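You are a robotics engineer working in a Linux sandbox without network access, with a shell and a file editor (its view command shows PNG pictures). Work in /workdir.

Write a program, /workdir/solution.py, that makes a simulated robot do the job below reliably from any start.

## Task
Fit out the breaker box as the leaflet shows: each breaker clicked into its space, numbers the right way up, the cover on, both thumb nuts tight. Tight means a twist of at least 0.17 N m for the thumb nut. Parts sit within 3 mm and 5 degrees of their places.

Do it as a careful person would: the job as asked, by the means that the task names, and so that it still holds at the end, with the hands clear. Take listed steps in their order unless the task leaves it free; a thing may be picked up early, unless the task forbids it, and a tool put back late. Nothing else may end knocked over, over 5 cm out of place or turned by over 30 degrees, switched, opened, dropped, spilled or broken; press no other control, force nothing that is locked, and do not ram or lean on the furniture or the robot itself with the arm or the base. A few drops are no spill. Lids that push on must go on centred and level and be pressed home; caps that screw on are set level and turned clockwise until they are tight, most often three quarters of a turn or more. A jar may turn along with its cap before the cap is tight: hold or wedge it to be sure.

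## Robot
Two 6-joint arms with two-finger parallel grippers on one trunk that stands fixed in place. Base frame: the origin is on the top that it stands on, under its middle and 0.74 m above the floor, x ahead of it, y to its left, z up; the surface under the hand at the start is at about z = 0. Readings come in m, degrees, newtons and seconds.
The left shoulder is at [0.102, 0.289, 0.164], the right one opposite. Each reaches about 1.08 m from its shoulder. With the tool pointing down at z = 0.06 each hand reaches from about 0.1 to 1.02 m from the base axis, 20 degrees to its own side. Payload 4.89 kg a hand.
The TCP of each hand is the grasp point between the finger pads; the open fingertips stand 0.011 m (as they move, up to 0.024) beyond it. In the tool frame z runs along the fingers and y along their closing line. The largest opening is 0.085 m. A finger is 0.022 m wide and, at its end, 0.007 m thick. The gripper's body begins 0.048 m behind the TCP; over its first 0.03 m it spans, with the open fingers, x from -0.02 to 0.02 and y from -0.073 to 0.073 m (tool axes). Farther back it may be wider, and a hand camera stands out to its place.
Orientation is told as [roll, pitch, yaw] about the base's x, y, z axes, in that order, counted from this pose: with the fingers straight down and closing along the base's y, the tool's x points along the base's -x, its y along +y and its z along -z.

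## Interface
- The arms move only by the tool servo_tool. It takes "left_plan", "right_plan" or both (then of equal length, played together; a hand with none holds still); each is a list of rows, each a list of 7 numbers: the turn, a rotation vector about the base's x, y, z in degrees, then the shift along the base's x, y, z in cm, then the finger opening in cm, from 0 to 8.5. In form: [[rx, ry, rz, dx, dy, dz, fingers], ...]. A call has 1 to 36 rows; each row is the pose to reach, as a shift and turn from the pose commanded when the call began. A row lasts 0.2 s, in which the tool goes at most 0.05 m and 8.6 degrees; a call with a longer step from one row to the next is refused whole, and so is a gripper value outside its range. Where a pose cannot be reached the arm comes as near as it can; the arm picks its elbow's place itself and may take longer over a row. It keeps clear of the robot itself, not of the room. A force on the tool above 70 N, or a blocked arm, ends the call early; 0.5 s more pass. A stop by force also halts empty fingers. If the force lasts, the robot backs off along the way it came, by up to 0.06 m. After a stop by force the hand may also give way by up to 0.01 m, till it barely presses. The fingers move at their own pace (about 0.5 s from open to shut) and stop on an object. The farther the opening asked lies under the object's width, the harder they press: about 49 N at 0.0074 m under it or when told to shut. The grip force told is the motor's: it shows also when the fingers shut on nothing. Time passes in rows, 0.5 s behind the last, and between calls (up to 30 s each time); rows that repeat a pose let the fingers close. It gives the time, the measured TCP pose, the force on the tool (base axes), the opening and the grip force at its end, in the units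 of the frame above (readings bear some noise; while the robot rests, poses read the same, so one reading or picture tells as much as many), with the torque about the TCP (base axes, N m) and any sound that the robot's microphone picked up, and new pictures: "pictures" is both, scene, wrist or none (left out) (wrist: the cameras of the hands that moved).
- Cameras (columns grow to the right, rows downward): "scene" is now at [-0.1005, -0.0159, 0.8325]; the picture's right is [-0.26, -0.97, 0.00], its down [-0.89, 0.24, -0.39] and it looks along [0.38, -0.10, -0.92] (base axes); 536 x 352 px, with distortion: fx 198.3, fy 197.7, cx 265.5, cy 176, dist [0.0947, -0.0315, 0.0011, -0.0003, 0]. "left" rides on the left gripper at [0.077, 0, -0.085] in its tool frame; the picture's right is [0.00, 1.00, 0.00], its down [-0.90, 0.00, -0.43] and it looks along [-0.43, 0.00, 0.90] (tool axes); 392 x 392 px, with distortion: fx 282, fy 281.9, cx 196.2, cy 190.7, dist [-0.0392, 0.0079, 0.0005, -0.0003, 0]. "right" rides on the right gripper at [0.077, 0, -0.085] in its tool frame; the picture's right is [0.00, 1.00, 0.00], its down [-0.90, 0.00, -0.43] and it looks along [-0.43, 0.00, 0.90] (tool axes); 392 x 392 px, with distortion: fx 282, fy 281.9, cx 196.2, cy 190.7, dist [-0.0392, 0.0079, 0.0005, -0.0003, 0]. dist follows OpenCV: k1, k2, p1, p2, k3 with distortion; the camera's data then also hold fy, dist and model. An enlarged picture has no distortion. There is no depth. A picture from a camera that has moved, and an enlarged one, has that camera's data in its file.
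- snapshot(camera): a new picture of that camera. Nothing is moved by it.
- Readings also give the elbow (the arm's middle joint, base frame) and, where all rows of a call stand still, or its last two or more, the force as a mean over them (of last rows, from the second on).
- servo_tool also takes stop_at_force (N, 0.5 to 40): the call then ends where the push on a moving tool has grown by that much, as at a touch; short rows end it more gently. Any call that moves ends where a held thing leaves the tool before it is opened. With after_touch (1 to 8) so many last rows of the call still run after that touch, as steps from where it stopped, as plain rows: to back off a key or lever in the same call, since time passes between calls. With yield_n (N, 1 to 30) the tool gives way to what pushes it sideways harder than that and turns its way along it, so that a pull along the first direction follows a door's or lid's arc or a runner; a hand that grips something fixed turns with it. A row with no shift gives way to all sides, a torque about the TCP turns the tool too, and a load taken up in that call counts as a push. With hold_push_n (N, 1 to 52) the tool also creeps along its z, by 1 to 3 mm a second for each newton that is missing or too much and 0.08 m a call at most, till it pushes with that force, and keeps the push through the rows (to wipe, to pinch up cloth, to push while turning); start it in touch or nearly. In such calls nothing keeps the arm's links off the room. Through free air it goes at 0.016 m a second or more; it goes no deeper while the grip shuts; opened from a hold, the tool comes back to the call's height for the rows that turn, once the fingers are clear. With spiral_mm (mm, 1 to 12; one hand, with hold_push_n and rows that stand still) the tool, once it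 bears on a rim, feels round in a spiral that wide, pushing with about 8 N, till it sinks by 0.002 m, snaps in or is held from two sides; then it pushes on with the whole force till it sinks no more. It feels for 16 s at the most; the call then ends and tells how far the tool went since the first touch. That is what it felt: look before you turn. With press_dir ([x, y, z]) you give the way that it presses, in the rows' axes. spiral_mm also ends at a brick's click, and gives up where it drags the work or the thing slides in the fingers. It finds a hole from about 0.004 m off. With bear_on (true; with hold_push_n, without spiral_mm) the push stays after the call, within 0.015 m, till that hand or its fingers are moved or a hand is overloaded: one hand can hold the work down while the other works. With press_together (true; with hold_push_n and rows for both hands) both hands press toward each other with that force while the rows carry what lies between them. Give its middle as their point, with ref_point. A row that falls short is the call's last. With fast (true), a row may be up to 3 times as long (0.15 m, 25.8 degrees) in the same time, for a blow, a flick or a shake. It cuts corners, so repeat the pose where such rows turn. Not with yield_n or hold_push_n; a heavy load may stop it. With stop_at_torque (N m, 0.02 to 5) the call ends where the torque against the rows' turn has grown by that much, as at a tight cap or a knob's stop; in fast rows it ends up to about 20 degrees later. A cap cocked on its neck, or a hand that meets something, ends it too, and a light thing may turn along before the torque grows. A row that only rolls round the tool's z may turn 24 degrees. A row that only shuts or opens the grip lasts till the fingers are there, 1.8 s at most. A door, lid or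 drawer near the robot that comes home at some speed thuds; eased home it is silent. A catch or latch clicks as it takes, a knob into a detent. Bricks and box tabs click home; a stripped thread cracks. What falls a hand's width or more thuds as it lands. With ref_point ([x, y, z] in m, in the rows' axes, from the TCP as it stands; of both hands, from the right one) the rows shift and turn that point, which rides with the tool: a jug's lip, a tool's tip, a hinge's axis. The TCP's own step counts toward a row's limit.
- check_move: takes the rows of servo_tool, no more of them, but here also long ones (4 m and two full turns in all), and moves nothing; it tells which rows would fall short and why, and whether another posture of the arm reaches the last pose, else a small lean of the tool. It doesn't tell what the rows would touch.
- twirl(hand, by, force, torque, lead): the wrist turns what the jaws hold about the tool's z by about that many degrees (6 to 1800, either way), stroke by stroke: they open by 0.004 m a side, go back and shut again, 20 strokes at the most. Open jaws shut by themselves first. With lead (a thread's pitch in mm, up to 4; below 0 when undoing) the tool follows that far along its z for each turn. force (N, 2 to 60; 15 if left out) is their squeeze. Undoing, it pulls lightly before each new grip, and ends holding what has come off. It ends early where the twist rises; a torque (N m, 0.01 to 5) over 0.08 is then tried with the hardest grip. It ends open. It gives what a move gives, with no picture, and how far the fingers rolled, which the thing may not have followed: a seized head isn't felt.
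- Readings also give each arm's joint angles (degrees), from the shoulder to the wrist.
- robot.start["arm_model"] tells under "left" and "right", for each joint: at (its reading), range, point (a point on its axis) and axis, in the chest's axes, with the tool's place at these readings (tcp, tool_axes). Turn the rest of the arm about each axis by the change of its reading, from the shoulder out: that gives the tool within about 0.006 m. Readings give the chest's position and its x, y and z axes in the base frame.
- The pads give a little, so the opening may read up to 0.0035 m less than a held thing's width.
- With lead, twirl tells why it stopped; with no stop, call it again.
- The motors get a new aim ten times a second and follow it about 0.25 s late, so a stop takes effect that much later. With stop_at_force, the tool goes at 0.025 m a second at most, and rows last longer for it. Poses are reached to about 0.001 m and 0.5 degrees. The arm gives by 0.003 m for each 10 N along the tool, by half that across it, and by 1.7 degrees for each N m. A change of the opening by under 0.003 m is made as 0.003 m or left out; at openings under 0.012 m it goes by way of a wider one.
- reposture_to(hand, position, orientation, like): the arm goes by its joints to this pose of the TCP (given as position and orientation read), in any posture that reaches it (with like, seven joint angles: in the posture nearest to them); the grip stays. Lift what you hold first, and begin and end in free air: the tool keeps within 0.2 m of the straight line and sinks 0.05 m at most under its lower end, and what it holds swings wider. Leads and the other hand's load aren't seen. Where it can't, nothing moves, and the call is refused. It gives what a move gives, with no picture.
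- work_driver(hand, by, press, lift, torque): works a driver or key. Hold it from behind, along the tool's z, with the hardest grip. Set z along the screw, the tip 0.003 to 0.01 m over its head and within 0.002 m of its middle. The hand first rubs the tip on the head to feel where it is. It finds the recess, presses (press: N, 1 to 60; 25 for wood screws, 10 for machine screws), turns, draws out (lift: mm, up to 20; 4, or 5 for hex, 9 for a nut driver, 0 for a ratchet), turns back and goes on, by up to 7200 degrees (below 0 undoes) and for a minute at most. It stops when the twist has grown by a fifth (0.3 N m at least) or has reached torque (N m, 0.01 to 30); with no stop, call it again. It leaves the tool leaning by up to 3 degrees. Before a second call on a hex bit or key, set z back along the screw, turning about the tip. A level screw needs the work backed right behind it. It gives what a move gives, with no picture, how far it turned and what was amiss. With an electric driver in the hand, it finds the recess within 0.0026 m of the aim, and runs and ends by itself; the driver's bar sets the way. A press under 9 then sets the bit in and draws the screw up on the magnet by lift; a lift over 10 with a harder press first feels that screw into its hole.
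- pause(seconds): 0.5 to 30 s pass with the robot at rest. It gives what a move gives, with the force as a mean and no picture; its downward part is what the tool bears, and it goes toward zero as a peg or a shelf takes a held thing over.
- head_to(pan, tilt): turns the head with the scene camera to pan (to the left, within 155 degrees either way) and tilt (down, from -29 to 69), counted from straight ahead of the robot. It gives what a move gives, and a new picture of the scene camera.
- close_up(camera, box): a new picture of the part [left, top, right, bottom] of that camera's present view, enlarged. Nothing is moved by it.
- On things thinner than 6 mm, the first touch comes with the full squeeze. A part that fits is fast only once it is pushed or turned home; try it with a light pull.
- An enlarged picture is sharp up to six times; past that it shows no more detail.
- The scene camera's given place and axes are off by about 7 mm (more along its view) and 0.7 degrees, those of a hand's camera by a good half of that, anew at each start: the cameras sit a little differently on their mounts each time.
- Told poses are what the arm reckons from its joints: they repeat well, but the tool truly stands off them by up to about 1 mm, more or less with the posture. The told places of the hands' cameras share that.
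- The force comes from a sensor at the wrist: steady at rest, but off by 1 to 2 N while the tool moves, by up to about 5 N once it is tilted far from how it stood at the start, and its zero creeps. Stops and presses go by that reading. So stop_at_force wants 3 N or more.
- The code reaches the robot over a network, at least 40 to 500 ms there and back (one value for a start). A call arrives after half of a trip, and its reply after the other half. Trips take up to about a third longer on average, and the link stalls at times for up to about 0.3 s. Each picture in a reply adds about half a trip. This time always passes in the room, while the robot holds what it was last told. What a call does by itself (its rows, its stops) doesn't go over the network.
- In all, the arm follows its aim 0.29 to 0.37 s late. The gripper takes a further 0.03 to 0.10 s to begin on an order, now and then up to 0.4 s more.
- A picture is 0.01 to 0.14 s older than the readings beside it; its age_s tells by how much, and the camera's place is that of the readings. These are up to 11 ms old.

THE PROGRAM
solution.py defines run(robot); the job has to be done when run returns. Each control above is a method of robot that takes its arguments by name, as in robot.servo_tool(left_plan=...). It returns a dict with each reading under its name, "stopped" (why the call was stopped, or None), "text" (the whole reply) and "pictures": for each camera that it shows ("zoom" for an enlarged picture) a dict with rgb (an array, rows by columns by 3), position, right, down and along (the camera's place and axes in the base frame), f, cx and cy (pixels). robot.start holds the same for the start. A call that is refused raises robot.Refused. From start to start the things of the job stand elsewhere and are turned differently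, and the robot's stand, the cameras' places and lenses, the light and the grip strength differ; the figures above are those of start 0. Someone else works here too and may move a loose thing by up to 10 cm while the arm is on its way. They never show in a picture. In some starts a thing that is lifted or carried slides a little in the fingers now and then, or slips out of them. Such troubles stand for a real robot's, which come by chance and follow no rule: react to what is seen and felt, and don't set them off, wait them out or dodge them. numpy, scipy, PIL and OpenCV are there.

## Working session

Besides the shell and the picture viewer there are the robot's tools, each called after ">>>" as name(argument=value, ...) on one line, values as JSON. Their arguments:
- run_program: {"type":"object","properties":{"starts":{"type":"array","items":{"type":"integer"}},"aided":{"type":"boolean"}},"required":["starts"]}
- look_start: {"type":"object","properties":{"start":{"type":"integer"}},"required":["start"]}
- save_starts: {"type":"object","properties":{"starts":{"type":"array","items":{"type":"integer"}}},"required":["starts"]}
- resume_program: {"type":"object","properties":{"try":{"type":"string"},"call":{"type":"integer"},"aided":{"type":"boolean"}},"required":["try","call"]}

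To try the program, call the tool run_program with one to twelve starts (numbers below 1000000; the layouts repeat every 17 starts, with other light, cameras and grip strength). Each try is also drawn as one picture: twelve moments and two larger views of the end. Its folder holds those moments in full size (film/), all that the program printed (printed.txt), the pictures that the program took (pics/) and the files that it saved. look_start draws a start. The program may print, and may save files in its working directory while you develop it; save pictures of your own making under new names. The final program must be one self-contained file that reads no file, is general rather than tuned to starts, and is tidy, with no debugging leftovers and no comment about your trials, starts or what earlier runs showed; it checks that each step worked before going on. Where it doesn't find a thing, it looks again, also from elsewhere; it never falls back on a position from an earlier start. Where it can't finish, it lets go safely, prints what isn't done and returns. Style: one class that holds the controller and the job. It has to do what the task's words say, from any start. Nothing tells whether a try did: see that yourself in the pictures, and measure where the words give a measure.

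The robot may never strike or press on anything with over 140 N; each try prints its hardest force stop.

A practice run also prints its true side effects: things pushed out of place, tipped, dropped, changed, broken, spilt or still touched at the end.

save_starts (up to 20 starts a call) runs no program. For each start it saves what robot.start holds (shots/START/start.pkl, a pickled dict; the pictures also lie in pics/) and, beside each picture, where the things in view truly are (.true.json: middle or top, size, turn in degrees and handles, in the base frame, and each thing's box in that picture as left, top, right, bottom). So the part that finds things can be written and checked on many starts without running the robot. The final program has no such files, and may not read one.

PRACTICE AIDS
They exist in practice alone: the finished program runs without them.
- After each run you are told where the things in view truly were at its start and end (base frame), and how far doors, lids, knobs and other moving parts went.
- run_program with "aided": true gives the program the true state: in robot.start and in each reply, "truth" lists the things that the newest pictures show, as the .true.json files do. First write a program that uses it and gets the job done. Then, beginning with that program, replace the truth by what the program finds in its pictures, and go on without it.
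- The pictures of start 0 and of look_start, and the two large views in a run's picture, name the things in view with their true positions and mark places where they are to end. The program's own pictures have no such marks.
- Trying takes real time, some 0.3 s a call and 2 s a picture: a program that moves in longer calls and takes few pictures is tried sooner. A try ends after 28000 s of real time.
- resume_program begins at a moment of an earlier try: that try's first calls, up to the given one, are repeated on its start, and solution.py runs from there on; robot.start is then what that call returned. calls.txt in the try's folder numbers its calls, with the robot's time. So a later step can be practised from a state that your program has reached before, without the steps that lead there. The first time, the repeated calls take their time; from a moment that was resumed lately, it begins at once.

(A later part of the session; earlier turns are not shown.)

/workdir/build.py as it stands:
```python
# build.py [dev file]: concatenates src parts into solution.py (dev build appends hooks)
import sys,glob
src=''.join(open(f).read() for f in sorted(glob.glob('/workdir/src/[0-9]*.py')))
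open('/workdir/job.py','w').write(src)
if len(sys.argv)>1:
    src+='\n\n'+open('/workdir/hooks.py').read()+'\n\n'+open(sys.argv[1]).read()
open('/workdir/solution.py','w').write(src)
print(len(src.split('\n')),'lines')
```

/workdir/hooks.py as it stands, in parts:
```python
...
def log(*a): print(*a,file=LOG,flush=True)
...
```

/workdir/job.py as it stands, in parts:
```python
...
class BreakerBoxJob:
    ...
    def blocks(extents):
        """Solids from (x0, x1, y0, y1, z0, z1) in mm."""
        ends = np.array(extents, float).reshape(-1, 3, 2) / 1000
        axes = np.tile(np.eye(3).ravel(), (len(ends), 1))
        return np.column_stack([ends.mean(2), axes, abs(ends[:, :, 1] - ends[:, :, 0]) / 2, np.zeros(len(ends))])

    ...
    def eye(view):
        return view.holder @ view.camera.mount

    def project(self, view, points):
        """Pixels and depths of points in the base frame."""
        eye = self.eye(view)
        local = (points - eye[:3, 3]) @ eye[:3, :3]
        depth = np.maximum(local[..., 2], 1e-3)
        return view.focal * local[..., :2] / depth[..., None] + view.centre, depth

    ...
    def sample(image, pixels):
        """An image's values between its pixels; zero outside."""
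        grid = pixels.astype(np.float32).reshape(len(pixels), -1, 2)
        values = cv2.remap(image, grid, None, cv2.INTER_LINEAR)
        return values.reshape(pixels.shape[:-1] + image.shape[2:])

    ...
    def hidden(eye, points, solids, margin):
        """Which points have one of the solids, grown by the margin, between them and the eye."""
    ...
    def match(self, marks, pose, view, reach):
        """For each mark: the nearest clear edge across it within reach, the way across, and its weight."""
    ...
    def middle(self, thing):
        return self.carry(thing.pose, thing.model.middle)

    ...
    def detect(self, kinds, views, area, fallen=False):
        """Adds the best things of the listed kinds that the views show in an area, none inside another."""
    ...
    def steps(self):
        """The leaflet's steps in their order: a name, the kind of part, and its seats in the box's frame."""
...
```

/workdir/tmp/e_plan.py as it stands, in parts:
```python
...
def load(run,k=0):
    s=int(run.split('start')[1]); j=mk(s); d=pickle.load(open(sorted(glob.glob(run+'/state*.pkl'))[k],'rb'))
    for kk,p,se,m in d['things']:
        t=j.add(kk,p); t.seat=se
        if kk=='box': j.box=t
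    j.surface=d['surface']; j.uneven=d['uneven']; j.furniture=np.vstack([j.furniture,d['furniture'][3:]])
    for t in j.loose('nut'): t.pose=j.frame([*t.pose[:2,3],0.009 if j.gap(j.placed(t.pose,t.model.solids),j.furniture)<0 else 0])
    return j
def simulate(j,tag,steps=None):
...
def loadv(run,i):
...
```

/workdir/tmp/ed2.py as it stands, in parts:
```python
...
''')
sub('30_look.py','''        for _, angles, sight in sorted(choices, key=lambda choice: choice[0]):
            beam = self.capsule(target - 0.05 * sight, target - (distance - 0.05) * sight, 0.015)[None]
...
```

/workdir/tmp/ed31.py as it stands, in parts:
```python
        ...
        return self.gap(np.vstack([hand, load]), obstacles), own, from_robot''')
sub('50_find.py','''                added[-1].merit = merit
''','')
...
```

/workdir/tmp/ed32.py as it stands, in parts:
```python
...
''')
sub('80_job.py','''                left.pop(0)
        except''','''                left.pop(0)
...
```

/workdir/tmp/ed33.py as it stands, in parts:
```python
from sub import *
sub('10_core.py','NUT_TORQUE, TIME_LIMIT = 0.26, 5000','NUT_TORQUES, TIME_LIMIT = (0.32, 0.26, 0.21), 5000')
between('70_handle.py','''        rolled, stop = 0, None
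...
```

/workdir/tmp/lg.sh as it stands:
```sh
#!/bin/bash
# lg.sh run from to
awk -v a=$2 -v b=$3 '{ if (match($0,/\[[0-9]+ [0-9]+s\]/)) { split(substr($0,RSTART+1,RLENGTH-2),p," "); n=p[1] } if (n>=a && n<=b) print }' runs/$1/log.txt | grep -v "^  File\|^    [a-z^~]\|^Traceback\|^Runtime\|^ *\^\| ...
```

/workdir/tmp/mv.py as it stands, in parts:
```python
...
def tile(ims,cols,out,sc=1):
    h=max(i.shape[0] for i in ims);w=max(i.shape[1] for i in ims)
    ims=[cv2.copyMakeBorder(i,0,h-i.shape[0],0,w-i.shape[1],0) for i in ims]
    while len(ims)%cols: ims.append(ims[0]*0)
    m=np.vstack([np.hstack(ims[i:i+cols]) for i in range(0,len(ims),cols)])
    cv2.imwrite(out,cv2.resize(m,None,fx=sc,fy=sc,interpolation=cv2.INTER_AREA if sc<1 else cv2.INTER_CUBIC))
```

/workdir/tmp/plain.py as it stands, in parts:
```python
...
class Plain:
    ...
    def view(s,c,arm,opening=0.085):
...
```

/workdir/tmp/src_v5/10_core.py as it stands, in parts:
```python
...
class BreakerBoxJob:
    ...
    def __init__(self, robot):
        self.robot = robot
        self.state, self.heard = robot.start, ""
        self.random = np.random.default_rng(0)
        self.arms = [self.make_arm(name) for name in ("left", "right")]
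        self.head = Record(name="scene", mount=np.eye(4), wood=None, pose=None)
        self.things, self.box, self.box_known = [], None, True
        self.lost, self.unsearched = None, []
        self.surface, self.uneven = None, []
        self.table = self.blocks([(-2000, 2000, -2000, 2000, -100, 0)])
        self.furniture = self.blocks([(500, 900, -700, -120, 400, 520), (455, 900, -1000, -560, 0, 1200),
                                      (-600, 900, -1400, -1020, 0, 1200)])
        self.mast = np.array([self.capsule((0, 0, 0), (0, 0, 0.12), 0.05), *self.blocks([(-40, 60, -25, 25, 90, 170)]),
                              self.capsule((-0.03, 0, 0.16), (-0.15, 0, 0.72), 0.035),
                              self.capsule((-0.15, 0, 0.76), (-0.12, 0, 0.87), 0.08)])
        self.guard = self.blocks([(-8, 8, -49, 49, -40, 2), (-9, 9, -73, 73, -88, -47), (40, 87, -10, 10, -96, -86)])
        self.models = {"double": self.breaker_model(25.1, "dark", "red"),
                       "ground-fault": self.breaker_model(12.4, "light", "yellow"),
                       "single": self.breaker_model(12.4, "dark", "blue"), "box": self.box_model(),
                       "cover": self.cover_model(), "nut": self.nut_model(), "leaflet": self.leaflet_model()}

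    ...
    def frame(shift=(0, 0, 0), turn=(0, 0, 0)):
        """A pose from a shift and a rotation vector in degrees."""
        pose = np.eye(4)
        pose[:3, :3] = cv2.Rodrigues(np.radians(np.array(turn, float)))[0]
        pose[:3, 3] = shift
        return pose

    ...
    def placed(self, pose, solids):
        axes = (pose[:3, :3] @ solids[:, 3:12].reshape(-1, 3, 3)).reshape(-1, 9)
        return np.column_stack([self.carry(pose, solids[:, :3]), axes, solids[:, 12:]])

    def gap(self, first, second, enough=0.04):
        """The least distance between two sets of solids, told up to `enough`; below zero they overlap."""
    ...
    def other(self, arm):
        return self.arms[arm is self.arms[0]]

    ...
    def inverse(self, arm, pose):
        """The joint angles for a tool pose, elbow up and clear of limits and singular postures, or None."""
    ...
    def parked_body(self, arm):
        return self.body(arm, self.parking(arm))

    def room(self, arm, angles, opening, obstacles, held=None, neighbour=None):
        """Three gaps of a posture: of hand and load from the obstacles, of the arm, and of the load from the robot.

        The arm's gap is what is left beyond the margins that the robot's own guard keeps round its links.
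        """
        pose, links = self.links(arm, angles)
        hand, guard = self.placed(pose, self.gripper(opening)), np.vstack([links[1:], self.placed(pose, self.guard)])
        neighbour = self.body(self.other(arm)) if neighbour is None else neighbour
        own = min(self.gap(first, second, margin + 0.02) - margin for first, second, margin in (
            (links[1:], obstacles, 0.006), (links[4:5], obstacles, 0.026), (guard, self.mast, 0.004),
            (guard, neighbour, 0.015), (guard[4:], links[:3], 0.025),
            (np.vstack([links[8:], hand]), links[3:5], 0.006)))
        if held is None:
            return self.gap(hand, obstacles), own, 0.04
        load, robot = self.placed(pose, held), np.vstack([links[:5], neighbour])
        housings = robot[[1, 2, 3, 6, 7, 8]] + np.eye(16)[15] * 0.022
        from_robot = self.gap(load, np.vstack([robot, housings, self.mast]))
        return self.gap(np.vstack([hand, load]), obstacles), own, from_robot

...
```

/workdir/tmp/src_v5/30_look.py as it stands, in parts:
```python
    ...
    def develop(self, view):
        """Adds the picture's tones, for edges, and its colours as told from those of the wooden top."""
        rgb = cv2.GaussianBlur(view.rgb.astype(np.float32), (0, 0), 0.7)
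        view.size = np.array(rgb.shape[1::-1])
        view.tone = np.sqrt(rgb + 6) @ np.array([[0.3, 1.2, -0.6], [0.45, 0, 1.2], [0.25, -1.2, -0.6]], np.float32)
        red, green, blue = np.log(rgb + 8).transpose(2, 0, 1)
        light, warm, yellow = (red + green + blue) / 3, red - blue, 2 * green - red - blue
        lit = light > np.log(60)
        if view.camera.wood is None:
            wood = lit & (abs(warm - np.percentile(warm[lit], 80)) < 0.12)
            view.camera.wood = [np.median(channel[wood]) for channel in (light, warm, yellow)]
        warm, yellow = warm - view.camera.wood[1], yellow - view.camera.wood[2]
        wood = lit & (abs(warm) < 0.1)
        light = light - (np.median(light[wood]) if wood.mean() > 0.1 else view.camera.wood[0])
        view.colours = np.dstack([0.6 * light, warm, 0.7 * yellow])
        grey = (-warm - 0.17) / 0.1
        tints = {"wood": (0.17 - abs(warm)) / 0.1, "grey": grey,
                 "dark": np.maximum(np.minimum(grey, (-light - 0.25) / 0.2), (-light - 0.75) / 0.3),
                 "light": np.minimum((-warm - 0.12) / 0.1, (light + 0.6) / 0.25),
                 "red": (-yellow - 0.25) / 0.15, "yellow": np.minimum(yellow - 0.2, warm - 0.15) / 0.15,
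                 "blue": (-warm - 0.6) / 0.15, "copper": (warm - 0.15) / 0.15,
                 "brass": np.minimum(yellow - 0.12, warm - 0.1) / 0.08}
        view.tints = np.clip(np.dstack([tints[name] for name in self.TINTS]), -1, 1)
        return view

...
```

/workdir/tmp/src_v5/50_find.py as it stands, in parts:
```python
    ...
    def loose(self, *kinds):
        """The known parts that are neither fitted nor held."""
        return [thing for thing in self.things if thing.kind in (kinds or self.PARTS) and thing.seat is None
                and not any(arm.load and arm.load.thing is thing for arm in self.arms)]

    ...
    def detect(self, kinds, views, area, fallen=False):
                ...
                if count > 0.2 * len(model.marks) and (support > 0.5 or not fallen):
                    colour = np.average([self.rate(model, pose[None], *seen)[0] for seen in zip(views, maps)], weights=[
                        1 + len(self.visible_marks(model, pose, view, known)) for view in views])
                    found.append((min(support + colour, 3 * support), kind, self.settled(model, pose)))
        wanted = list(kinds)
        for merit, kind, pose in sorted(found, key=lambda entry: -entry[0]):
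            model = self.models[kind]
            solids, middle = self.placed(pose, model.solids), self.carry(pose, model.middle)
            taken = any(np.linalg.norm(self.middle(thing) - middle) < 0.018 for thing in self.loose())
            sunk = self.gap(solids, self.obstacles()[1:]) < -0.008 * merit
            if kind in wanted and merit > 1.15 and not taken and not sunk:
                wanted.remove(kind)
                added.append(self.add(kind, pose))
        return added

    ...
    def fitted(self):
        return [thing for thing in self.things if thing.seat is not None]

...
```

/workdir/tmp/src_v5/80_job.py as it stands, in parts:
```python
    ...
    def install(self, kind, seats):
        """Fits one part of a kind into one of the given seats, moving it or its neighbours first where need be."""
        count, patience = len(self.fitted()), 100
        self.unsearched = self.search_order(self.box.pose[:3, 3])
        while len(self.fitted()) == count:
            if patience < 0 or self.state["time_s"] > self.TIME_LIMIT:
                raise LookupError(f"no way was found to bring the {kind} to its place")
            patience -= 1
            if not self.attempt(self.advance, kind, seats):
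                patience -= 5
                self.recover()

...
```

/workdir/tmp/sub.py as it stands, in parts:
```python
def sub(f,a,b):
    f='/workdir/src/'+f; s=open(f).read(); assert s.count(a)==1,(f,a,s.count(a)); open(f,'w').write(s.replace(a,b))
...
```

```bash
cd /workdir; cat tmp/plain.py | head -60; cat tmp/e_nut.py | head -50; ls -d runs/0{19,20,21,22}_* | tr '\n' ' '; python - <<'E'
import pickle
d=pickle.load(open('/workdir/runs/028_start219/v014.pkl','rb')); print(d['truth'][-1])
E
cat shots/500/pics/000_scene.true.json | head -c 900
```

```text
import sys,json; sys.path.insert(0,'/workdir')
from off import *
class Plain:
    def __init__(s,run):
        s.j=mk(int(run.split('start')[1])); s.L=[l.split() for l in open('/workdir/runs/%s/calls.txt'%run)]
        s.C=[int(l[0]) for l in s.L if l[3]=='close_up']
        s.P=sorted(glob.glob('/workdir/runs/%s/pics/*_zoom.json'%run),key=lambda f:int(f.split('/')[-1].split('_')[0]))
    def view(s,c,arm,opening=0.085):
        j=s.j; f=s.P[s.C.index(c)]; d=json.load(open(f)); E=np.eye(4); E[:3]=np.column_stack([d[x] for x in('right','down','along','position')])
        T=E@np.linalg.inv(j.CAMERA_MOUNT); T[:3,:3]=Rotation.from_matrix(T[:3,:3]).as_matrix()
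        q=j.inverse(arm,T)
        if q is not None: setq(j,arm,q,opening)
        j.state[arm.name+'_position']=T[:3,3]; j.state[arm.name+'_orientation']=Rotation.from_matrix((T@j.TOOL_DOWN)[:3,:3]).as_euler('xyz',degrees=True)
        v=Record(camera=arm,holder=T,focal=d['f'],centre=(d['cx'],d['cy']),rgb=cv2.imread(f[:-4]+'png')[:,:,::-1].copy(),robot=j.placed(T,j.gripper(opening)[:-1]),id=c)
        return j.develop(v)
import sys; sys.path.insert(0,'/workdir')
from off import *
j=mk(3)
def model(zk,rc,rh,R=12.5,bev=0.5):
    edges=(j.prism(j.circle(0,0,R,24),zk,16,bevel=bev,parts='tb')+j.prism(j.circle(0,0,rh),16,16,parts='t',shine=-1)+j.prism(j.circle(0,0,rc,16),0,zk,parts='b')+j.prism(j.circle(0,0,rc,16),zk,zk,parts='b'))
    m=j.model([(-10,10,-10,10,zk,16),(-6,6,-6,6,0,zk)],edges,j.patch('dark',[0],[0],[16]),3); return m
sets=[('013_start3',(1,2),(0.199,-0.342,0.009)),('013_start3',(3,4,5),(0.199,-0.342,0.009)),('014_start3',(3,4,5),(0.199,-0.342,0.009)),('013_start3',(12,),(0.223,-0.077,0.059))]
V=[([view(j,'/workdir/runs/'+r,i,True) for i in ids],p) for r,ids,p in sets]
for r,ids,p in sets: pass
for zk,rh,R in [(0,3.2,12.55),(3,3,12.5),(4,3,12.5),(5,3,12.5),(6,3,12.5),(7,3,12.5),(5,2.6,12.5),(5,3.4,12.5),(5,3,12.1),(5,3,12.9)]:
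    m=model(zk or 0.01,7.5,rh,R); out=[]
    for (r,ids,_),(vs,p) in zip(sets,V):
        view(j,'/workdir/runs/'+r,ids[0],True)
        T,s,n=j.fit(m,j.frame(p),vs,(4,4,4 if len(vs)>1 else .3,.1,.1,.1),(3,2,1.5,1,1,0.8))
        err=[]
        for v in vs:
            mk_=j.visible_marks(m,T,v,j.table); f,a,w,sp=j.match(mk_,T,v,0.0015); e=((j.project(v,j.carry(T,mk_[:,:3]))[0]-f)*a).sum(1); err+=list(abs(e))
        out.append('%s %.2f/%d e%.2f'%(np.round((T[:3,3]-p)*1000,1),s,n,np.mean(np.minimum(err,1.5))))
    print(zk,rh,R,' | '.join(out))
runs/020_start13 runs/020_start3 runs/021_start17 runs/021_start19 runs/021_start20 runs/021_start22 runs/021_start23 runs/021_start25 runs/021_start28 runs/021_start29 runs/021_start30 runs/021_start31 runs/021_start32 runs/021_start33 runs/022_start35 runs/022_start37 runs/022_start38 runs/022_start39 runs/022_start40 runs/022_start41 runs/022_start42 runs/022_start44 runs/022_start47 runs/022_start48 runs/022_start49 runs/022_start50 {'name': 'thumb nut', 'centre': [0.215, -0.333, 0.017], 'size': [0.025, 0.025, 0.016], 'yaw': -120.0, 'tilt': 0, 'foot_top_z': [0.009, 0.025]}
{"time_s": 0.0, "things": [{"name": "breaker box", "centre": [0.266, -0.07, 0.034], "size": [0.25, 0.17, 0.067], "yaw": 31.0, "tilt": 0, "foot_top_z": [0.0, 0.067], "box": [241, 165, 314, 240]}, {"name": "slotted steel cover", "centre": [0.348, -0.375, 0.036], "size": [0.25, 0.17, 0.026], "yaw": -90.0, "tilt": 0, "foot_top_z": [0.023, 0.049], "box": [313, 160, 365, 199]}, {"name": "ground-fault breaker", "centre": [0.244, 0.146, 0.018], "size": [0.025, 0.076, 0.069], "yaw": -92.0, "tilt": 80, "foot_top_z": [0.0, 0.036], "box": [214, 200, 232, 220]}, {"name": "single breaker", "centre": [0.354, 0.375, 0.021], "size": [0.025, 0.076, 0.069], "yaw": 84.0, "tilt":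 90, "foot_top_z": [0.009, 0.034], "box": [154, 181, 177, 201]}, {"name": "ground-fault breaker", "centre": [0.329, 0.303, 0.044], "size": [0.025, 0.076, 0.069], "yaw": -88.0, "tilt": 0, "foot_top_z": [0.009, 0.078], "box": [177, 181ls: cannot access 'runs/019_*': No such file or directory
```

```bash
cd /workdir; cat > tmp/n5.py <<'E'
from e_plan import *
out=[]; crops=[]
for run in sorted(glob.glob('/workdir/runs/02[0128]_start*')):
    if not glob.glob(run+'/state*.pkl'): continue
    j=loadv(run,1)
    for f in sorted(glob.glob(run+'/v*.pkl')):
        i=int(f[-7:-4]); d=pickle.load(open(f,'rb'))
        if not d['truth']: continue
        nuts=[t for t in d['truth'] if t['name']=='thumb nut' and t['tilt']<5 and t['centre'][2]<0.07]
        if not nuts: continue
        cam={'left':j.arms[0],'right':j.arms[1],'scene':j.head}[d['camera']]
        v0=Record(camera=cam,holder=d['holder'],focal=d['focal'],centre=d['centre']); v=None
        for t in nuts:
            c=np.array(t['centre'])+[0,0,0.008]; ring=c+0.0075*np.array([[np.cos(a),np.sin(a),0] for a in np.arange(8)*np.pi/4])
            u,dep=j.project(v0,ring)
            if (u<15).any() or (u>np.array(d['rgb'].shape[1::-1])-15).any() or j.hidden(j.eye(v0)[:3,3],ring,d['robot'],0.004).any() or d['loads']: continue
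            v=v or view(j,run,i)
            col=np.median(j.sample(v.colours,u)/[.6,1,.7],0); rgb=np.median(j.sample(v.rgb.astype(np.float32),u),0)
            x,y=u.mean(0); r=0.025*d['focal']/dep[0]
            M=np.array([[r/24,0,x-r],[0,r/24,y-r]]); crop=cv2.warpAffine(d['rgb'][:,:,::-1],M,(48,48),flags=cv2.WARP_INVERSE_MAP|cv2.INTER_LINEAR)
            out.append((run[-12:],i,d['camera'],col,rgb,crop))
pickle.dump(out,open('/workdir/tmp/nutcol.pkl','wb'))
C=np.array([o[3] for o in out]); b=np.minimum(C[:,2]-0.12,C[:,1]-0.1)/0.08
print(len(out),(b<0.5).sum())
k=np.argsort(b)[:120]
for i in k[:120:3]: print(out[i][:3],out[i][3],out[i][4])
tile([out[i][5] for i in k],20,'/workdir/tmp/a.png',1.6)
E
time PYTHONPATH=$PYTHONPATH:/workdir/tmp OMP_NUM_THREADS=1 python tmp/n5.py
```

```text
1236 31
('/022_start37', 92, 'left') [-0.758  0.211 -0.58 ] [82.7   38.486 36.722]
('/021_start20', 136, 'right') [-0.033 -0.449 -0.058] [124.832 123.332 121.467]
('/021_start20', 135, 'right') [-0.233 -0.433 -0.053] [112.282 110.531 106.876]
('/021_start20', 132, 'scene') [-0.153 -0.402 -0.053] [111.979 111.729 108.756]
('/021_start25', 52, 'left') [-0.272 -0.355 -0.046] [82.195 77.995 71.956]
('028_start222', 105, 'right') [ 0.304 -0.099  0.284] [236.971 232.531 161.121]
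('/022_start35', 152, 'right') [0.3   0.004 0.364] [254.949 248.97  147.18 ]
('028_start219', 14, 'scene') [0.216 0.067 0.36 ] [253.804 233.316 139.899]
('028_start219', 99, 'scene') [0.205 0.071 0.355] [254.312 233.656 142.042]
('028_start219', 13, 'scene') [0.267 0.073 0.36 ] [254.409 235.674 140.143]
('/022_start42', 147, 'right') [0.264 0.11  0.389] [254.294 247.177 152.391]
('/021_start22', 250, 'right') [-0.251  0.348  0.216] [125.197 101.777  58.349]
('028_start212', 143, 'right') [0.342 0.21  0.339] [251.463 220.713 127.351]
('028_start222', 92, 'right') [0.252 0.239 0.395] [241.156 209.852 113.484]
('028_start219', 203, 'left') [0.009 0.274 0.267] [222.849 197.578 113.183]
('028_start212', 6, 'right') [0.048 0.26  0.285] [202.074 166.229  97.264]
('/021_start20', 37, 'right') [-0.283  0.395  0.287] [116.747  88.017  43.934]
('/021_start25', 12, 'left') [-0.597  0.392  0.303] [80.577 60.749 28.222]
('028_start216', 55, 'left') [-0.887  0.445  0.308] [73.039 54.516 22.617]
('028_start212', 117, 'right') [0.092 0.295 0.32 ] [218.226 179.831  99.535]
('/021_start33', 463, 'scene') [-0.328  0.471  0.319] [147.039 112.989  58.127]
('/022_start38', 161, 'right') [-0.761  0.537  0.322] [116.943  91.433  44.755]
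('/021_start33', 352, 'scene') [-0.409  0.481  0.327] [146.719 112.104  57.374]
('/021_start33', 157, 'scene') [-0.36   0.489  0.327] [147.27  113.004  57.414]
('028_start212', 122, 'left') [-0.179  0.457  0.329] [160.339 126.136  64.386]
('/021_start33', 266, 'scene') [-0.399  0.483  0.332] [148.537 113.556  57.22 ]
('/021_start32', 175, 'right') [0.039 0.389 0.334] [249.057 196.709 105.949]
('/021_start33', 245, 'scene') [-0.366  0.491  0.335] [146.117 111.367  58.586]
('/021_start33', 184, 'scene') [-0.412  0.476  0.337] [146.646 112.736  56.396]
('/021_start33', 498, 'scene') [-0.417  0.48   0.338] [147.631 111.912  57.992]
('/022_start42', 172, 'right') [0.2   0.319 0.386] [244.293 210.631 115.299]
('/021_start33', 200, 'scene') [-0.418  0.501  0.34 ] [144.917 110.245  55.214]
('/021_start33', 530, 'scene') [-0.409  0.477  0.34 ] [146.759 112.312  57.179]
('/021_start22', 8, 'left') [-0.77   0.475  0.341] [78.092 62.508 29.851]
('028_start213', 124, 'right') [-0.339  0.469  0.342] [144.062 115.031  58.664]
('/021_start33', 605, 'scene') [-0.364  0.486  0.343] [147.767 113.491  57.07 ]
('/021_start33', 256, 'scene') [-0.396  0.483  0.343] [149.584 115.048  58.648]
('/021_start33', 667, 'scene') [-0.363  0.504  0.344] [147.745 113.863  54.883]
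('/021_start33', 513, 'scene') [-0.361  0.495  0.344] [149.204 113.868  57.797]
('028_start212', 5, 'right') [-0.232  0.424  0.344] [140.559 109.529  54.277]
real	0m39.331s
user	0m25.460s
sys	0m10.161s
```

View /workdir/tmp/a.png

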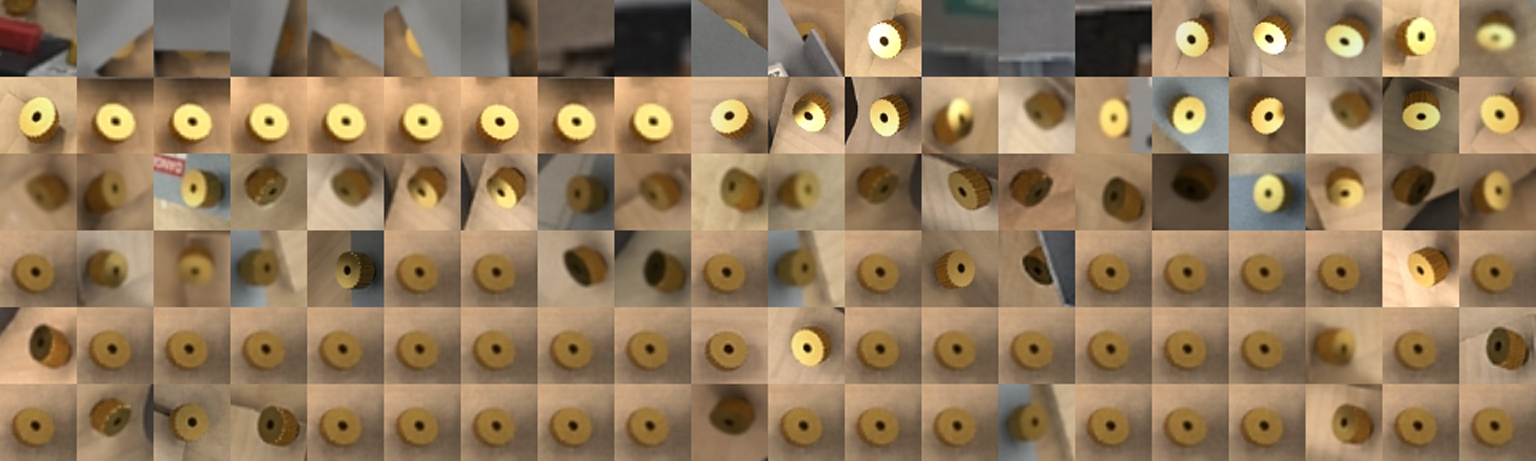

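```bash
cd /workdir; cat > tmp/n6.py <<'E'
from e_plan import *
import sys
for run in sorted(glob.glob('/workdir/runs/02[0128]_start*')):
    if not glob.glob(run+'/state*.pkl'): continue
    L=[l for l in open(run+'/log.txt') if 'detect  3 v' in l or ('detect' in l and 'cover@' in l)]
    if not L: continue
    i=int(L[0].split('v [')[1].split(']')[0].split(',')[0])
    j=loadv(run,i); j.furniture=j.furniture[:3]; v=view(j,run,i); j.doubts=[]
    merits=[]; add=j.add
    r=j.detect(['cover','nut','nut'],[v],j.AREAS['right'])
    T=[np.array(t['centre']) for t in v.truth or [] if t['name']=='thumb nut']
    print(run[-12:],len(T),['%.0f'%(1000*min(np.linalg.norm(j.middle(t)-c) for c in T)) if T else j.middle(t) for t in r if t.kind=='nut'],flush=True)
E
python build.py; (time PYTHONPATH=$PYTHONPATH:/workdir/tmp OMP_NUM_THREADS=1 python tmp/n6.py > tmp/n6_before.txt) 2>&1 | grep real; cat tmp/n6_before.txt | paste - - -
```

```text
1837 lines
real	1m7.226s
/021_start17 2 ['4', '5']	/021_start19 2 ['7', '3']	/021_start20 2 ['8', '6']
/021_start22 2 ['7', '3']	/021_start23 2 ['4', '5']	/021_start25 2 ['8', '3']
/021_start28 2 ['7', '4']	/021_start29 2 ['4', '4']	/021_start30 2 ['7', '4']
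/021_start31 2 ['3', '4']	/021_start32 2 ['6', '3']	/021_start33 2 ['4', '4']
/022_start35 2 ['8', '3']	/022_start37 2 ['6', '7']	/022_start38 2 ['3', '4']
/022_start39 2 ['8', '4']	/022_start40 2 ['4', '4']	/022_start41 2 ['3', '3']
/022_start42 2 ['8', '2']	/022_start44 2 ['2', '3']	/022_start47 2 ['7', '4']
/022_start48 2 ['3', '3']	/022_start49 2 ['6', '2']	/022_start50 2 ['4', '4']
028_start212 2 ['8', '3']	028_start213 2 ['8', '3']	028_start214 2 ['4', '4']
028_start215 2 ['6', '4']	028_start216 2 ['3', '3']	028_start217 2 ['5', '4']
028_start218 2 ['2', '3']	028_start219 2 ['3', '263']	028_start220 2 ['4', '4']
028_start221 2 ['3', '2']	028_start222 2 ['8', '4']	028_start223 2 ['6', '3']
```

```bash
cd /workdir/tmp; cat sub.py; cat > ed40.py <<'E'
from sub import *
sub('30_look.py','''"brass": np.minimum(yellow - 0.12, warm - 0.1) / 0.08}''','''"brass": np.minimum(yellow - 0.12, np.maximum(warm - 0.1, light - 0.05)) / 0.08}''')
sub('50_find.py','''            taken = any(np.linalg.norm(self.middle(thing) - middle) < 0.018 for thing in self.loose())
''','''            rivals = self.loose() + [thing for thing in self.fitted() if thing.kind == kind]
            taken = any(np.linalg.norm(self.middle(thing) - middle) < 0.018 for thing in rivals)
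''')
sub('10_core.py','(500, 900, -700, -120, 400, 520)','(500, 900, -700, 60, 400, 520)')
sub('10_core.py','(guard, neighbour, 0.015)','(guard, neighbour, 0.028)')
sub('80_job.py','len(self.fitted()), 100','len(self.fitted()), 150')
E
python ed40.py; cd ..; python build.py; export PYTHONPATH=$PYTHONPATH:/workdir/tmp OMP_NUM_THREADS=1; python tmp/n6.py > tmp/n6_after.txt; cat tmp/n6_after.txt | paste - - -
```

```text
def sub(f,a,b):
    f='/workdir/src/'+f; s=open(f).read(); assert s.count(a)==1,(f,a,s.count(a)); open(f,'w').write(s.replace(a,b))
def between(f,a,b,new):
    f='/workdir/src/'+f; s=open(f).read(); assert s.count(a)==1,(f,a,s.count(a)); i=s.index(a); k=s.index(b,i+1) if b else len(s); open(f,'w').write(s[:i]+new+s[k:])
1838 lines
/021_start17 2 ['4', '5']	/021_start19 2 ['7', '3']	/021_start20 2 ['8', '6']
/021_start22 2 ['7', '3']	/021_start23 2 ['4', '5']	/021_start25 2 ['8', '3']
/021_start28 2 ['7', '4']	/021_start29 2 ['4', '4']	/021_start30 2 ['7', '4']
/021_start31 2 ['3', '4']	/021_start32 2 ['6', '3']	/021_start33 2 ['4', '4']
/022_start35 2 ['8', '3']	/022_start37 2 ['6', '7']	/022_start38 2 ['3', '4']
/022_start39 2 ['8', '4']	/022_start40 2 ['4', '4']	/022_start41 2 ['3', '3']
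/022_start42 2 ['8', '2']	/022_start44 2 ['2', '3']	/022_start47 2 ['7', '4']
/022_start48 2 ['3', '3']	/022_start49 2 ['6', '2']	/022_start50 2 ['4', '4']
028_start212 2 ['8', '3']	028_start213 2 ['8', '3']	028_start214 2 ['4', '4']
028_start215 2 ['6', '4']	028_start216 2 ['3', '3']	028_start217 2 ['5', '4']
028_start218 2 ['2', '3']	028_start219 2 ['5', '3']	028_start220 2 ['4', '4']
028_start221 2 ['3', '2']	028_start222 2 ['8', '4']	028_start223 2 ['6', '3']
```

```bash
cd /workdir; export PYTHONPATH=$PYTHONPATH:/workdir/tmp OMP_NUM_THREADS=1; (timeout 560 python tmp/e_plan.py runs/028_start21{2,3,4,5,6,7} runs/022_start3{7,8} runs/022_start39 > tmp/p1.txt 2>&1 &  timeout 560 python tmp/e_plan.py runs/028_start21{8,9} runs/028_start22{0,1,2,3} runs/022_start4{0,1} > tmp/p2.txt 2>&1; wait); cat tmp/p1.txt tmp/p2.txt
```

```text
028_start212 Ld(w76 34>30 lie@491,282) Ld(w76 45>45@474,312) Ld* Lg* Lg* Lg(w44 45>45@474,312) Lg* Ls* Ls(w76 45>45@474,312) Ls* Rs(w76 40>45@474,312) Ls* Rc* Rn(w25 30>30@334,-288) Rn* Rn(w25 45>45@294,-288) Rn*
028_start213 Ld(w44 30>60@560,330)r5s^205[6s] Ld* Lg* Lg* Lg* Ls* Ls(w76 53>45@560,330) Ls* Ls(w76 38>52@560,370) Ls* Rc* Ln*[10s] Rn(w25 30>30@180,-190) Rn*
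028_start214 Ld(w76 15>15 lie@574,330) Ld(w76 45>45@557,360) Ld* Lg(w76 45>45@537,360) Lg* Rg(w44 45>45@537,360) Lg* Lg(w76 0>0 lie@567,343) Lg(w76 45>45@537,360) Lg* Ls* Ls(w44 68>23@537,360) Ls* Ls(w76 5>8 lie@554,330) Ls(w76 45>45@537,360) Ls* Rc* Ln* Ln*
028_start215 Ld(w44 41>38@553,385) Ld* Lg* Lg* Lg(w76 26>68@553,365) Lg* Ls* Ls(w44 68>23@553,365) Ls* Rs(w76 44>45@553,385)r5s^236[8s] Ls* Rc* Ln* Rn(w25 30>30@153,-195) Ln*
028_start216 Ld(w44 44>52@492,360) Ld* Lg* Lg* Lg* Ls* Ls(w44 30>60@492,360) Ls* Ls(w44 66>23@492,360) Ls* Rc* Ln* Ln*
028_start217 Ld(w76 53>45@560,400) Ld* Lg* Lg* Lg(w76 27>60@540,360) Lg* Ls* Ls* Ls(w76 46>45@560,380) Ls* Rc* Rn* Ln*
022_start37 Ld(w44 44>52@540,378) Ld* Lg* Lg* Lg* Ls* Ls* Ls(w44 68>23@520,358) Ls* Rc* Rn* Ln*[6s]
022_start38 Rd(w44 23>68@180,-164)^216[8s] Rd* Rg(w76 44>45@540,296) Lg* Lg(w76 10>8 lie@543,386) Lg(w76 30>60@560,356) Lg* Lg(w76 30>30 lie@560,322) Lg(w76 45>45@560,356) Lg* Ls* Ls* Ls(w76 49>45@560,376) Ls* Rc* Ln* Rn(w25 19>19@180,-184)[8s] Rn*
022_start39 Ld(w76 22>23 lie@530,345) Ld(w76 30>60@500,362) Ld* Lg* Lg* Lg(w76 38>52@500,362) Lg* Ls* Ls(w76 0>0 lie@483,372) Ls(w76 22>68@500,342) Ls* Ls(w76 9>8 lie@530,345) Ls(w76 37>52@500,362) Ls* Rc* Ln*[5s] Ln*
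028_start218 Ld(w44 30>60@366,160) Ld* Lg* Rg* Lg(w76 8>8 lie@400,160)[5s] Lg(w44 37>52@366,160) Lg* Ls* Ls* Rs*[6s] Rc* Ln* Ln*
028_start219 Ld(w44 62>30@580,454) Ld* Lg* Lg* Lg* Ls(w44 52>38@400,134)r6s[7s] Ls* Ls(w76 54>38@580,454) Ls* Ls(w76 23>68@580,454) Ls* Rc* Rn* Rn*
028_start220 Rd(w76 4>15 lie@503,364)[6s] Ld(w76 45>45@537,364) Ld* Lg* Lg* Lg(w76 0>0 lie@555,334) Lg(w76 45>45@537,364) Lg* Ls* Ls(w76 48>45@537,344) Ls* Ls(w76 11>8 lie@567,347) Ls(w76 45>45@537,364) Ls* Rc* Rn(w25 30>30@157,-196) Ln* Rn(w25 45>45@157,-196) Ln*
028_start221 Rs(w44 38>52@481,295) Rd(w76 8>8 lie@478,365) Ld(w76 52>38@521,415) Ld* Lg* Lg* Lg(w44 53>38@501,415) Lg* Ls* Ls(w76 33>60@481,295) Ls* Ls(w76 51>45@481,355) Ls* Rc* Ln* Rn(w25 30>30@121,-185) Ln*
028_start222 Rs(w76 0>0 lie@72,150)[5s] Lg(w76 38>52@569,420) Ls(w44 36>45@529,360) NONE:double[array([223., 442.,  25.])]
028_start223 Ld(w76 30>30 lie@560,365) Ld(w76 45>45@560,400) Ld* Lg* Lg* Lg(w76 23>68@560,400) Lg* Ls(w76 24>60@120,180) Ls* Ls(w76 22>68@560,400) Ls* Rs(w76 23>68@120,180) Ls* Rc* Ln* Rn(w25 30>30@340,-180) Rn*
022_start40 Rd(w76 23>23 lie@534,375) Ld(w76 45>45@569,375) Ld* Lg(w76 23>68@549,375) Lg* Lg(w76 4>8 lie@531,405) Lg(w76 30>60@549,375) Lg* Ls(w76 23>68@549,375) Lg(w44 68>23@409,35) Lg* Ls* Ls(w76 38>52@549,375) Ls* Ls(w76 53>45@549,375) Ls* Rc* Ln* Rn(w25 30>30@149,-205) Ln*
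022_start41 Ld(w76 27>30 lie@530,383) Ld(w76 37>52@500,400) Ld* Lg* Lg* Lg(w76 22>60@480,380) Lg* Ls(w76 30>60@480,380) Ls* Ls(w44 60>30@480,380) Ls* Ls(w76 45>45@480,380) Ls* Rc* Ln* Ln*
```

```bash
cd /workdir; export PYTHONPATH=$PYTHONPATH:/workdir/tmp OMP_NUM_THREADS=1; tmp/lg.sh 028_start222 30 150 250 | grep "plan\|===" ; cat > tmp/n7.py <<'E'
from e_plan import *
import sys
j=load('/workdir/runs/028_start222')
if sys.argv[1]=='a': j.furniture[0]=j.blocks([(500, 900, -700, -120, 400, 520)])[0]
simulate(j,sys.argv[1],list(j.steps())[:1])
for t in j.things: print(t.kind,j.middle(t))
E
(python tmp/n7.py a > tmp/p1.txt & python tmp/n7.py b > tmp/p2.txt; wait); cat tmp/p1.txt tmp/p2.txt
```

```text
[41 115s] === install double [-25.4, 0.0, 11.0] real 275
[41 115s] plan right double@[222.5, 441.5, 25.1] tilt 90 w44 lean 45 to [69.0, 180.0] lean 45 up 1 cpu 0.7
[48 157s] plan right double@[222.6, 442.3, 25.1] tilt 90 w44 lean 45 to [69.0, 180.0] lean 45 up 1 cpu 0.5
[63 186s] plan left double@[69.1, 180.0, 34.5] tilt 0 w44 lean 0 SEAT cpu 0.0
[70 209s] plan left double@[69.5, 179.9, 34.5] tilt 0 w44 lean 0 SEAT cpu 0.0
[89 243s] === install ground-fault [-88.9, 0.0, 11.0] real 548
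[89 243s] plan left ground-fault@[426.3, 296.4, 17.1] tilt 92 w76 lean 47 to [569.0, 420.0] lean 45 up 1 cpu 0.5
[93 250s] plan left ground-fault@[426.1, 296.5, 16.8] tilt 92 w76 lean 48 to [569.0, 420.0] lean 45 up 1 cpu 0.5
[109 281s] plan left ground-fault@[569.6, 419.9, 35.1] tilt 0 w44 lean 0 SEAT cpu 0.0
[113 286s] plan left ground-fault@[568.9, 418.0, 35.1] tilt 0 w44 lean 0 SEAT cpu 0.0
[133 324s] === install ground-fault [12.7, 0.0, 11.0] real 719
[133 324s] plan left ground-fault@[365.3, 389.1, 22.0] tilt 90 w76 lean 38 to [569.0, 420.0] lean 52 up 1 cpu 0.8
[137 333s] plan left ground-fault@[365.5, 389.6, 21.2] tilt 90 w76 lean 38 to [569.0, 420.0] lean 52 up 1 cpu 0.7
a Rs(w76 0>0 lie@72,150) Lg(w76 38>52@569,420) Ls(w44 36>45@529,360) NONE:double[array([223., 442.,  25.])]
leaflet [ 0.518 -0.     0.135]
box [ 0.262 -0.005  0.028]
nut [ 0.204 -0.428  0.017]
cover [ 0.333 -0.342  0.04 ]
nut [ 0.021 -0.202  0.008]
ground-fault [0.426 0.296 0.017]
ground-fault [0.569 0.42  0.035]
double [0.223 0.442 0.025]
single [0.34  0.224 0.043]
ground-fault [0.198 0.206 0.021]
single [0.529 0.36  0.035]
single [0.089 0.18  0.012]
b Rs(w76 0>0 lie@72,150) Lg(w76 38>52@569,420) Ls(w44 36>45@529,360) NONE:double[array([223., 442.,  25.])]
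leaflet [ 0.518 -0.     0.135]
box [ 0.262 -0.005  0.028]
nut [ 0.204 -0.428  0.017]
cover [ 0.333 -0.342  0.04 ]
nut [ 0.021 -0.202  0.008]
ground-fault [0.426 0.296 0.017]
ground-fault [0.569 0.42  0.035]
double [0.223 0.442 0.025]
single [0.34  0.224 0.043]
ground-fault [0.198 0.206 0.021]
single [0.529 0.36  0.035]
single [0.089 0.18  0.012]
```

```bash
cd /workdir; export PYTHONPATH=$PYTHONPATH:/workdir/tmp OMP_NUM_THREADS=1; cd tmp; python -c "
from sub import *
sub('10_core.py','(guard, neighbour, 0.028)','(guard, neighbour, 0.015)')"; cd ..; python build.py; cat > tmp/n8.py <<'E'
from e_plan import *
import re
def pairs(j,arm,q):
    pose,links=j.links(arm,q); guard=np.vstack([links[1:],j.placed(pose,j.guard)]); nb=j.parked_body(j.other(arm))
    G=np.array([[j.gap(guard[a:a+1],nb[b:b+1],0.2) for b in range(5)] for a in range(len(guard))])
    return G
for run in sorted(glob.glob('/workdir/runs/02[128]_start*')):
    if not glob.glob(run+'/state*.pkl'): continue
    j=loadv(run,1)
    for l in open(run+'/log.txt'):
        m=re.match(r'   grip v(\d+)',l)
        if m:
            d=pickle.load(open(run+'/v%03d.pkl'%int(m.group(1)),'rb')); arm=j.arms[d['camera']=='right']; G=[]
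            for T in (d['holder'],d['holder']@j.frame((0,0,-0.06)),d['holder']@j.frame((0,0,-0.03))):
                q=j.inverse(arm,T)
                if q is not None: G.append(pairs(j,arm,q))
            if not G: continue
            G=np.min(G,0)
            if G.min()<0.042: print(run[-12:],m.group(1),d['camera'],(d['holder'][:3,3]*1000).round(),'lean %.0f'%np.degrees(np.arccos(-d['holder'][2,2])),[(a,b,round(G[a,b]*1000)) for a,b in np.argwhere(G<0.042).tolist()])
E
python tmp/n8.py
```

```text
1838 lines
/021_start17 27 right [ 98. 222.  38.] lean 37 [(9, 0, 41)]
/021_start17 32 right [164. 289.  38.] lean 15 [(9, 0, 41)]
/021_start17 127 left [ 121. -283.   29.] lean 0 [(7, 0, 42), (9, 0, 37)]
/021_start17 140 left [  12. -297.   29.] lean 0 [(6, 0, 24), (7, 0, 23)]
/021_start19 86 right [241. 250.  31.] lean 23 [(6, 2, 42)]
/021_start19 96 right [126. 199.  24.] lean 22 [(10, 0, 27)]
/021_start20 159 left [ 200. -341.   38.] lean 0 [(9, 0, 35)]
/021_start22 30 right [182. 340.  38.] lean 0 [(6, 0, 39), (7, 0, 38)]
/021_start23 22 right [202. 330.  39.] lean 15 [(9, 0, 38)]
/021_start28 114 right [414. 393.  28.] lean 37 [(6, 2, 37)]
/021_start32 112 right [344. 280.  38.] lean 30 [(5, 2, 38), (6, 2, 25)]
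/021_start33 22 right [158. 295.  37.] lean 3 [(9, 0, 36)]
/022_start35 22 right [224. 405.  33.] lean 45 [(9, 0, 35)]
/022_start37 24 right [112. 278.  36.] lean 37 [(8, 0, 38), (9, 0, 33)]
/022_start37 114 left [ 199. -342.   37.] lean 0 [(9, 0, 31), (9, 1, 35)]
/022_start38 138 left [ 187. -301.   34.] lean 22 [(9, 0, 38), (10, 0, 40)]
/022_start39 26 right [192. 349.  38.] lean 0 [(7, 0, 42)]
/022_start40 174 left [ 106. -272.   29.] lean 0 [(9, 0, 39)]
/022_start41 110 left [  97. -281.   30.] lean 0 [(6, 0, 37), (7, 0, 36), (9, 0, 40)]
/022_start42 176 left [ 177. -310.   37.] lean 0 [(9, 0, 29)]
/022_start44 166 left [  52. -275.   30.] lean 0 [(6, 0, 38), (7, 0, 37)]
/022_start49 83 right [368. 255.  31.] lean 38 [(6, 2, 34)]
/022_start50 22 right [158. 296.  37.] lean 3 [(9, 0, 36)]
/022_start50 127 left [ 147. -319.   29.] lean 0 [(6, 0, 27), (7, 0, 26), (9, 0, 40)]
028_start213 132 left [ 186. -294.   38.] lean 0 [(9, 0, 39)]
028_start214 122 left [  52. -274.   30.] lean 0 [(6, 0, 40), (7, 0, 39)]
028_start215 73 right [411. 392.  28.] lean 45 [(6, 0, 41), (6, 2, 41)]
028_start220 22 right [158. 296.  38.] lean 3 [(9, 0, 35)]
028_start220 109 left [ 148. -318.   30.] lean 0 [(6, 0, 27), (7, 0, 26)]
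028_start221 22 right [ 98. 222.  38.] lean 37 [(9, 0, 40)]
028_start221 27 right [165. 290.  39.] lean 8 [(9, 0, 38)]
028_start221 102 left [ 121. -283.   29.] lean 0 [(7, 0, 42)]
028_start222 22 right [222. 406.  33.] lean 45 [(9, 0, 33)]
028_start223 102 right [241. 250.  31.] lean 23 [(6, 2, 41)]
```

```bash
cd /workdir; export PYTHONPATH=$PYTHONPATH:/workdir/tmp OMP_NUM_THREADS=1; cd tmp; python -c "
from sub import *
sub('10_core.py','(guard, neighbour, 0.015)','(guard, neighbour, 0.022)')"; cd ..; python build.py; (timeout 570 python tmp/e_plan.py runs/028_start2{12,13,14,15,16,17,22} runs/022_start3{5,7,8,9} runs/021_start19 > tmp/p1.txt 2>&1 &  timeout 570 python tmp/e_plan.py runs/028_start21{8,9} runs/028_start22{0,1,3} runs/022_start4{0,1,2} runs/021_start32 runs/022_start50 > tmp/p2.txt 2>&1; wait); cat tmp/p1.txt tmp/p2.txt | sed 's/(w[0-9]* / (/g' | cut -c1-330
```

```text
1838 lines
028_start212 Ld (34>30 lie@491,282) Ld (45>45@474,312) Ld* Lg* Lg* Lg (45>45@474,312) Lg* Ls* Ls (45>45@474,312) Ls* Rs (40>45@474,312) Ls* Rc* Rn (30>30@334,-288) Rn* Rn (45>45@294,-288) Rn*
028_start213 Ld (30>60@560,330)^205 Ld* Lg* Lg* Lg* Ls* Ls (53>45@560,330) Ls* Ls (38>52@560,370) Ls* Rc* Ln*[7s] Rn (30>30@180,-190) Rn*
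028_start214 Ld (15>15 lie@574,330) Ld (45>45@557,360) Ld* Lg (45>45@537,360) Lg* Rg (45>45@537,360) Lg* Lg (0>0 lie@567,343) Lg (45>45@537,360) Lg* Ls* Ls (68>23@537,360) Ls* Ls (5>8 lie@554,330) Ls (45>45@537,360) Ls* Rc* Ln* Ln*
028_start215 Ld (41>38@553,385) Ld* Lg* Lg* Lg (26>68@553,365) Lg* Ls* Ls (68>23@553,365) Ls* Rs (44>45@553,385)r6s[10s] Ls* Rc* Ln* Rn (30>30@153,-195) Ln*
028_start216 Ld (44>52@492,360) Ld* Lg* Lg* Lg* Ls* Ls (30>60@492,360) Ls* Ls (66>23@492,360) Ls* Rc* Ln* Ln*
028_start217 Ld (53>45@560,400) Ld* Lg* Lg* Lg (27>60@540,360) Lg* Ls* Ls* Ls (46>45@560,380) Ls* Rc* Rn* Ln*
028_start222 Rd (45>45@69,180)^201[6s] Ld* Lg (47>45@569,420) Lg* Lg (38>52@569,420) Lg* Lg (38>52@89,180) Lg* Ls* Ls (36>45@569,420) Ls* Ls (68>23@89,180) Ls* Rc* Ln* Rn (30>30@329,-160) Rn*
022_start35 Rd (45>45@69,180)^201[6s] Ld* Lg (47>45@569,420) Lg* Lg (37>52@569,420) Lg* Lg (38>52@89,180) Lg* Ls* Ls (36>45@569,420) Ls* Ls (68>23@89,180) Ls* Rc* Ln* Rn (30>30@329,-160) Rn*
022_start37 Ld (44>52@540,378) Ld* Lg* Lg* Lg* Ls* Ls* Ls (68>23@520,358) Ls* Rc* Rn* Ln*[6s]
022_start38 Rd (23>68@180,-164)^216[8s] Rd* Rg (44>45@540,296) Lg* Lg (10>8 lie@543,386) Lg (30>60@560,356) Lg* Lg (30>30 lie@560,322) Lg (45>45@560,356) Lg* Ls* Ls* Ls (49>45@560,376) Ls* Rc* Ln* Rn (36>36@180,-184)[9s] Rn*
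022_start39 Ld (22>23 lie@530,345) Ld (30>60@500,362) Ld* Lg* Lg* Lg (38>52@500,362) Lg* Ls* Ls (0>0 lie@483,372) Ls (22>68@500,342) Ls* Ls (9>8 lie@530,345) Ls (37>52@500,362) Ls* Rc* Ln*[7s] Ln*
021_start19 Ld (30>30 lie@577,390) Ld (52>38@560,420) Ld* Lg* Lg* Lg (22>68@560,420) Lg* Ls (23>60@120,180) Ls* Ls (22>68@560,420) Ls* Rs (23>68@120,180) Ls* Rc* Ln* Rn (30>30@340,-180) Rn*
028_start218 Ld (30>60@366,160)[6s] Ld* Lg* Rg* Lg (8>8 lie@400,160)[6s] Lg (37>52@366,160) Lg* Ls* Ls* Rs* Rc* Ln* Ln*
028_start219 Ld (62>30@580,454) Ld* Lg* Lg* Lg* Ls (52>38@400,134) Ls* Ls (54>38@580,454) Ls* Ls (23>68@580,454) Ls* Rc* Rn* Rn*
028_start220 Rd (4>15 lie@503,364) Ld (45>45@537,364) Ld* Lg* Lg* Lg (0>0 lie@555,334) Lg (45>45@537,364) Lg* Ls* Ls (48>45@537,344) Ls* Ls (11>8 lie@567,347) Ls (45>45@537,364) Ls* Rc* Rn (30>30@157,-196) Ln* Rn (45>45@157,-196) Ln*
028_start221 Rs (38>52@481,295)[6s] Rd (8>8 lie@478,365) Ld (52>38@521,415) Ld* Lg* Lg* Lg (53>38@501,415) Lg* Ls* Ls (33>60@481,295) Ls* Ls (51>45@481,355) Ls* Rc* Ln* Rn (30>30@121,-185) Ln*
028_start223 Ld (30>30 lie@560,365) Ld (45>45@560,400) Ld* Lg* Lg* Lg (23>68@560,400) Lg* Ls (24>60@120,180) Ls* Ls (22>68@560,400) Ls* Rs (23>68@120,180) Ls* Rc* Ln* Rn (30>30@340,-180) Rn*
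022_start40 Rd (23>23 lie@534,375) Ld (45>45@569,375) Ld* Lg (23>68@549,375) Lg* Lg (4>8 lie@531,405) Lg (30>60@549,375) Lg* Ls (23>68@549,375) Lg (68>23@409,35) Lg* Ls* Ls (38>52@549,375) Ls* Ls (53>45@549,375) Ls* Rc* Ln* Rn (30>30@149,-205) Ln*
022_start41 Ld (27>30 lie@530,383) Ld (37>52@500,400) Ld* Lg* Lg* Lg (22>60@480,380) Lg* Ls (30>60@480,380) Ls* Ls (60>30@480,380) Ls* Ls (45>45@480,380) Ls* Rc* Ln* Ln*
022_start42 Ld (34>30 lie@491,282) Ld (45>45@473,312) Ld* Lg* Lg* Lg (38>52@473,312) Lg* Ls* Ls (45>45@473,312) Ls* Rs (39>45@473,312) Ls* Rc* Rn (30>30@353,-268) Rn* Rn (45>45@293,-288) Rn*
021_start32 Ld (68>23@560,440)^202 Ld* Lg* Lg* Lg* Ls (45>45@400,140) Ls* Ls (23>68@560,440) Ls* Ls (55>38@560,440) Ls* Rc* Rn* Ln*[5s]
022_start50 Rd (5>15 lie@501,363)[6s] Ld (45>45@536,363) Ld* Lg* Lg* Lg (0>0 lie@553,334) Lg (45>45@536,363) Lg* Ls* Ls (69>23@536,363) Ls* Ls (10>8 lie@566,346) Ls (45>45@536,363) Ls* Rc* Rn (30>30@156,-197) Ln* Rn (45>45@156,-197) Ln*
```

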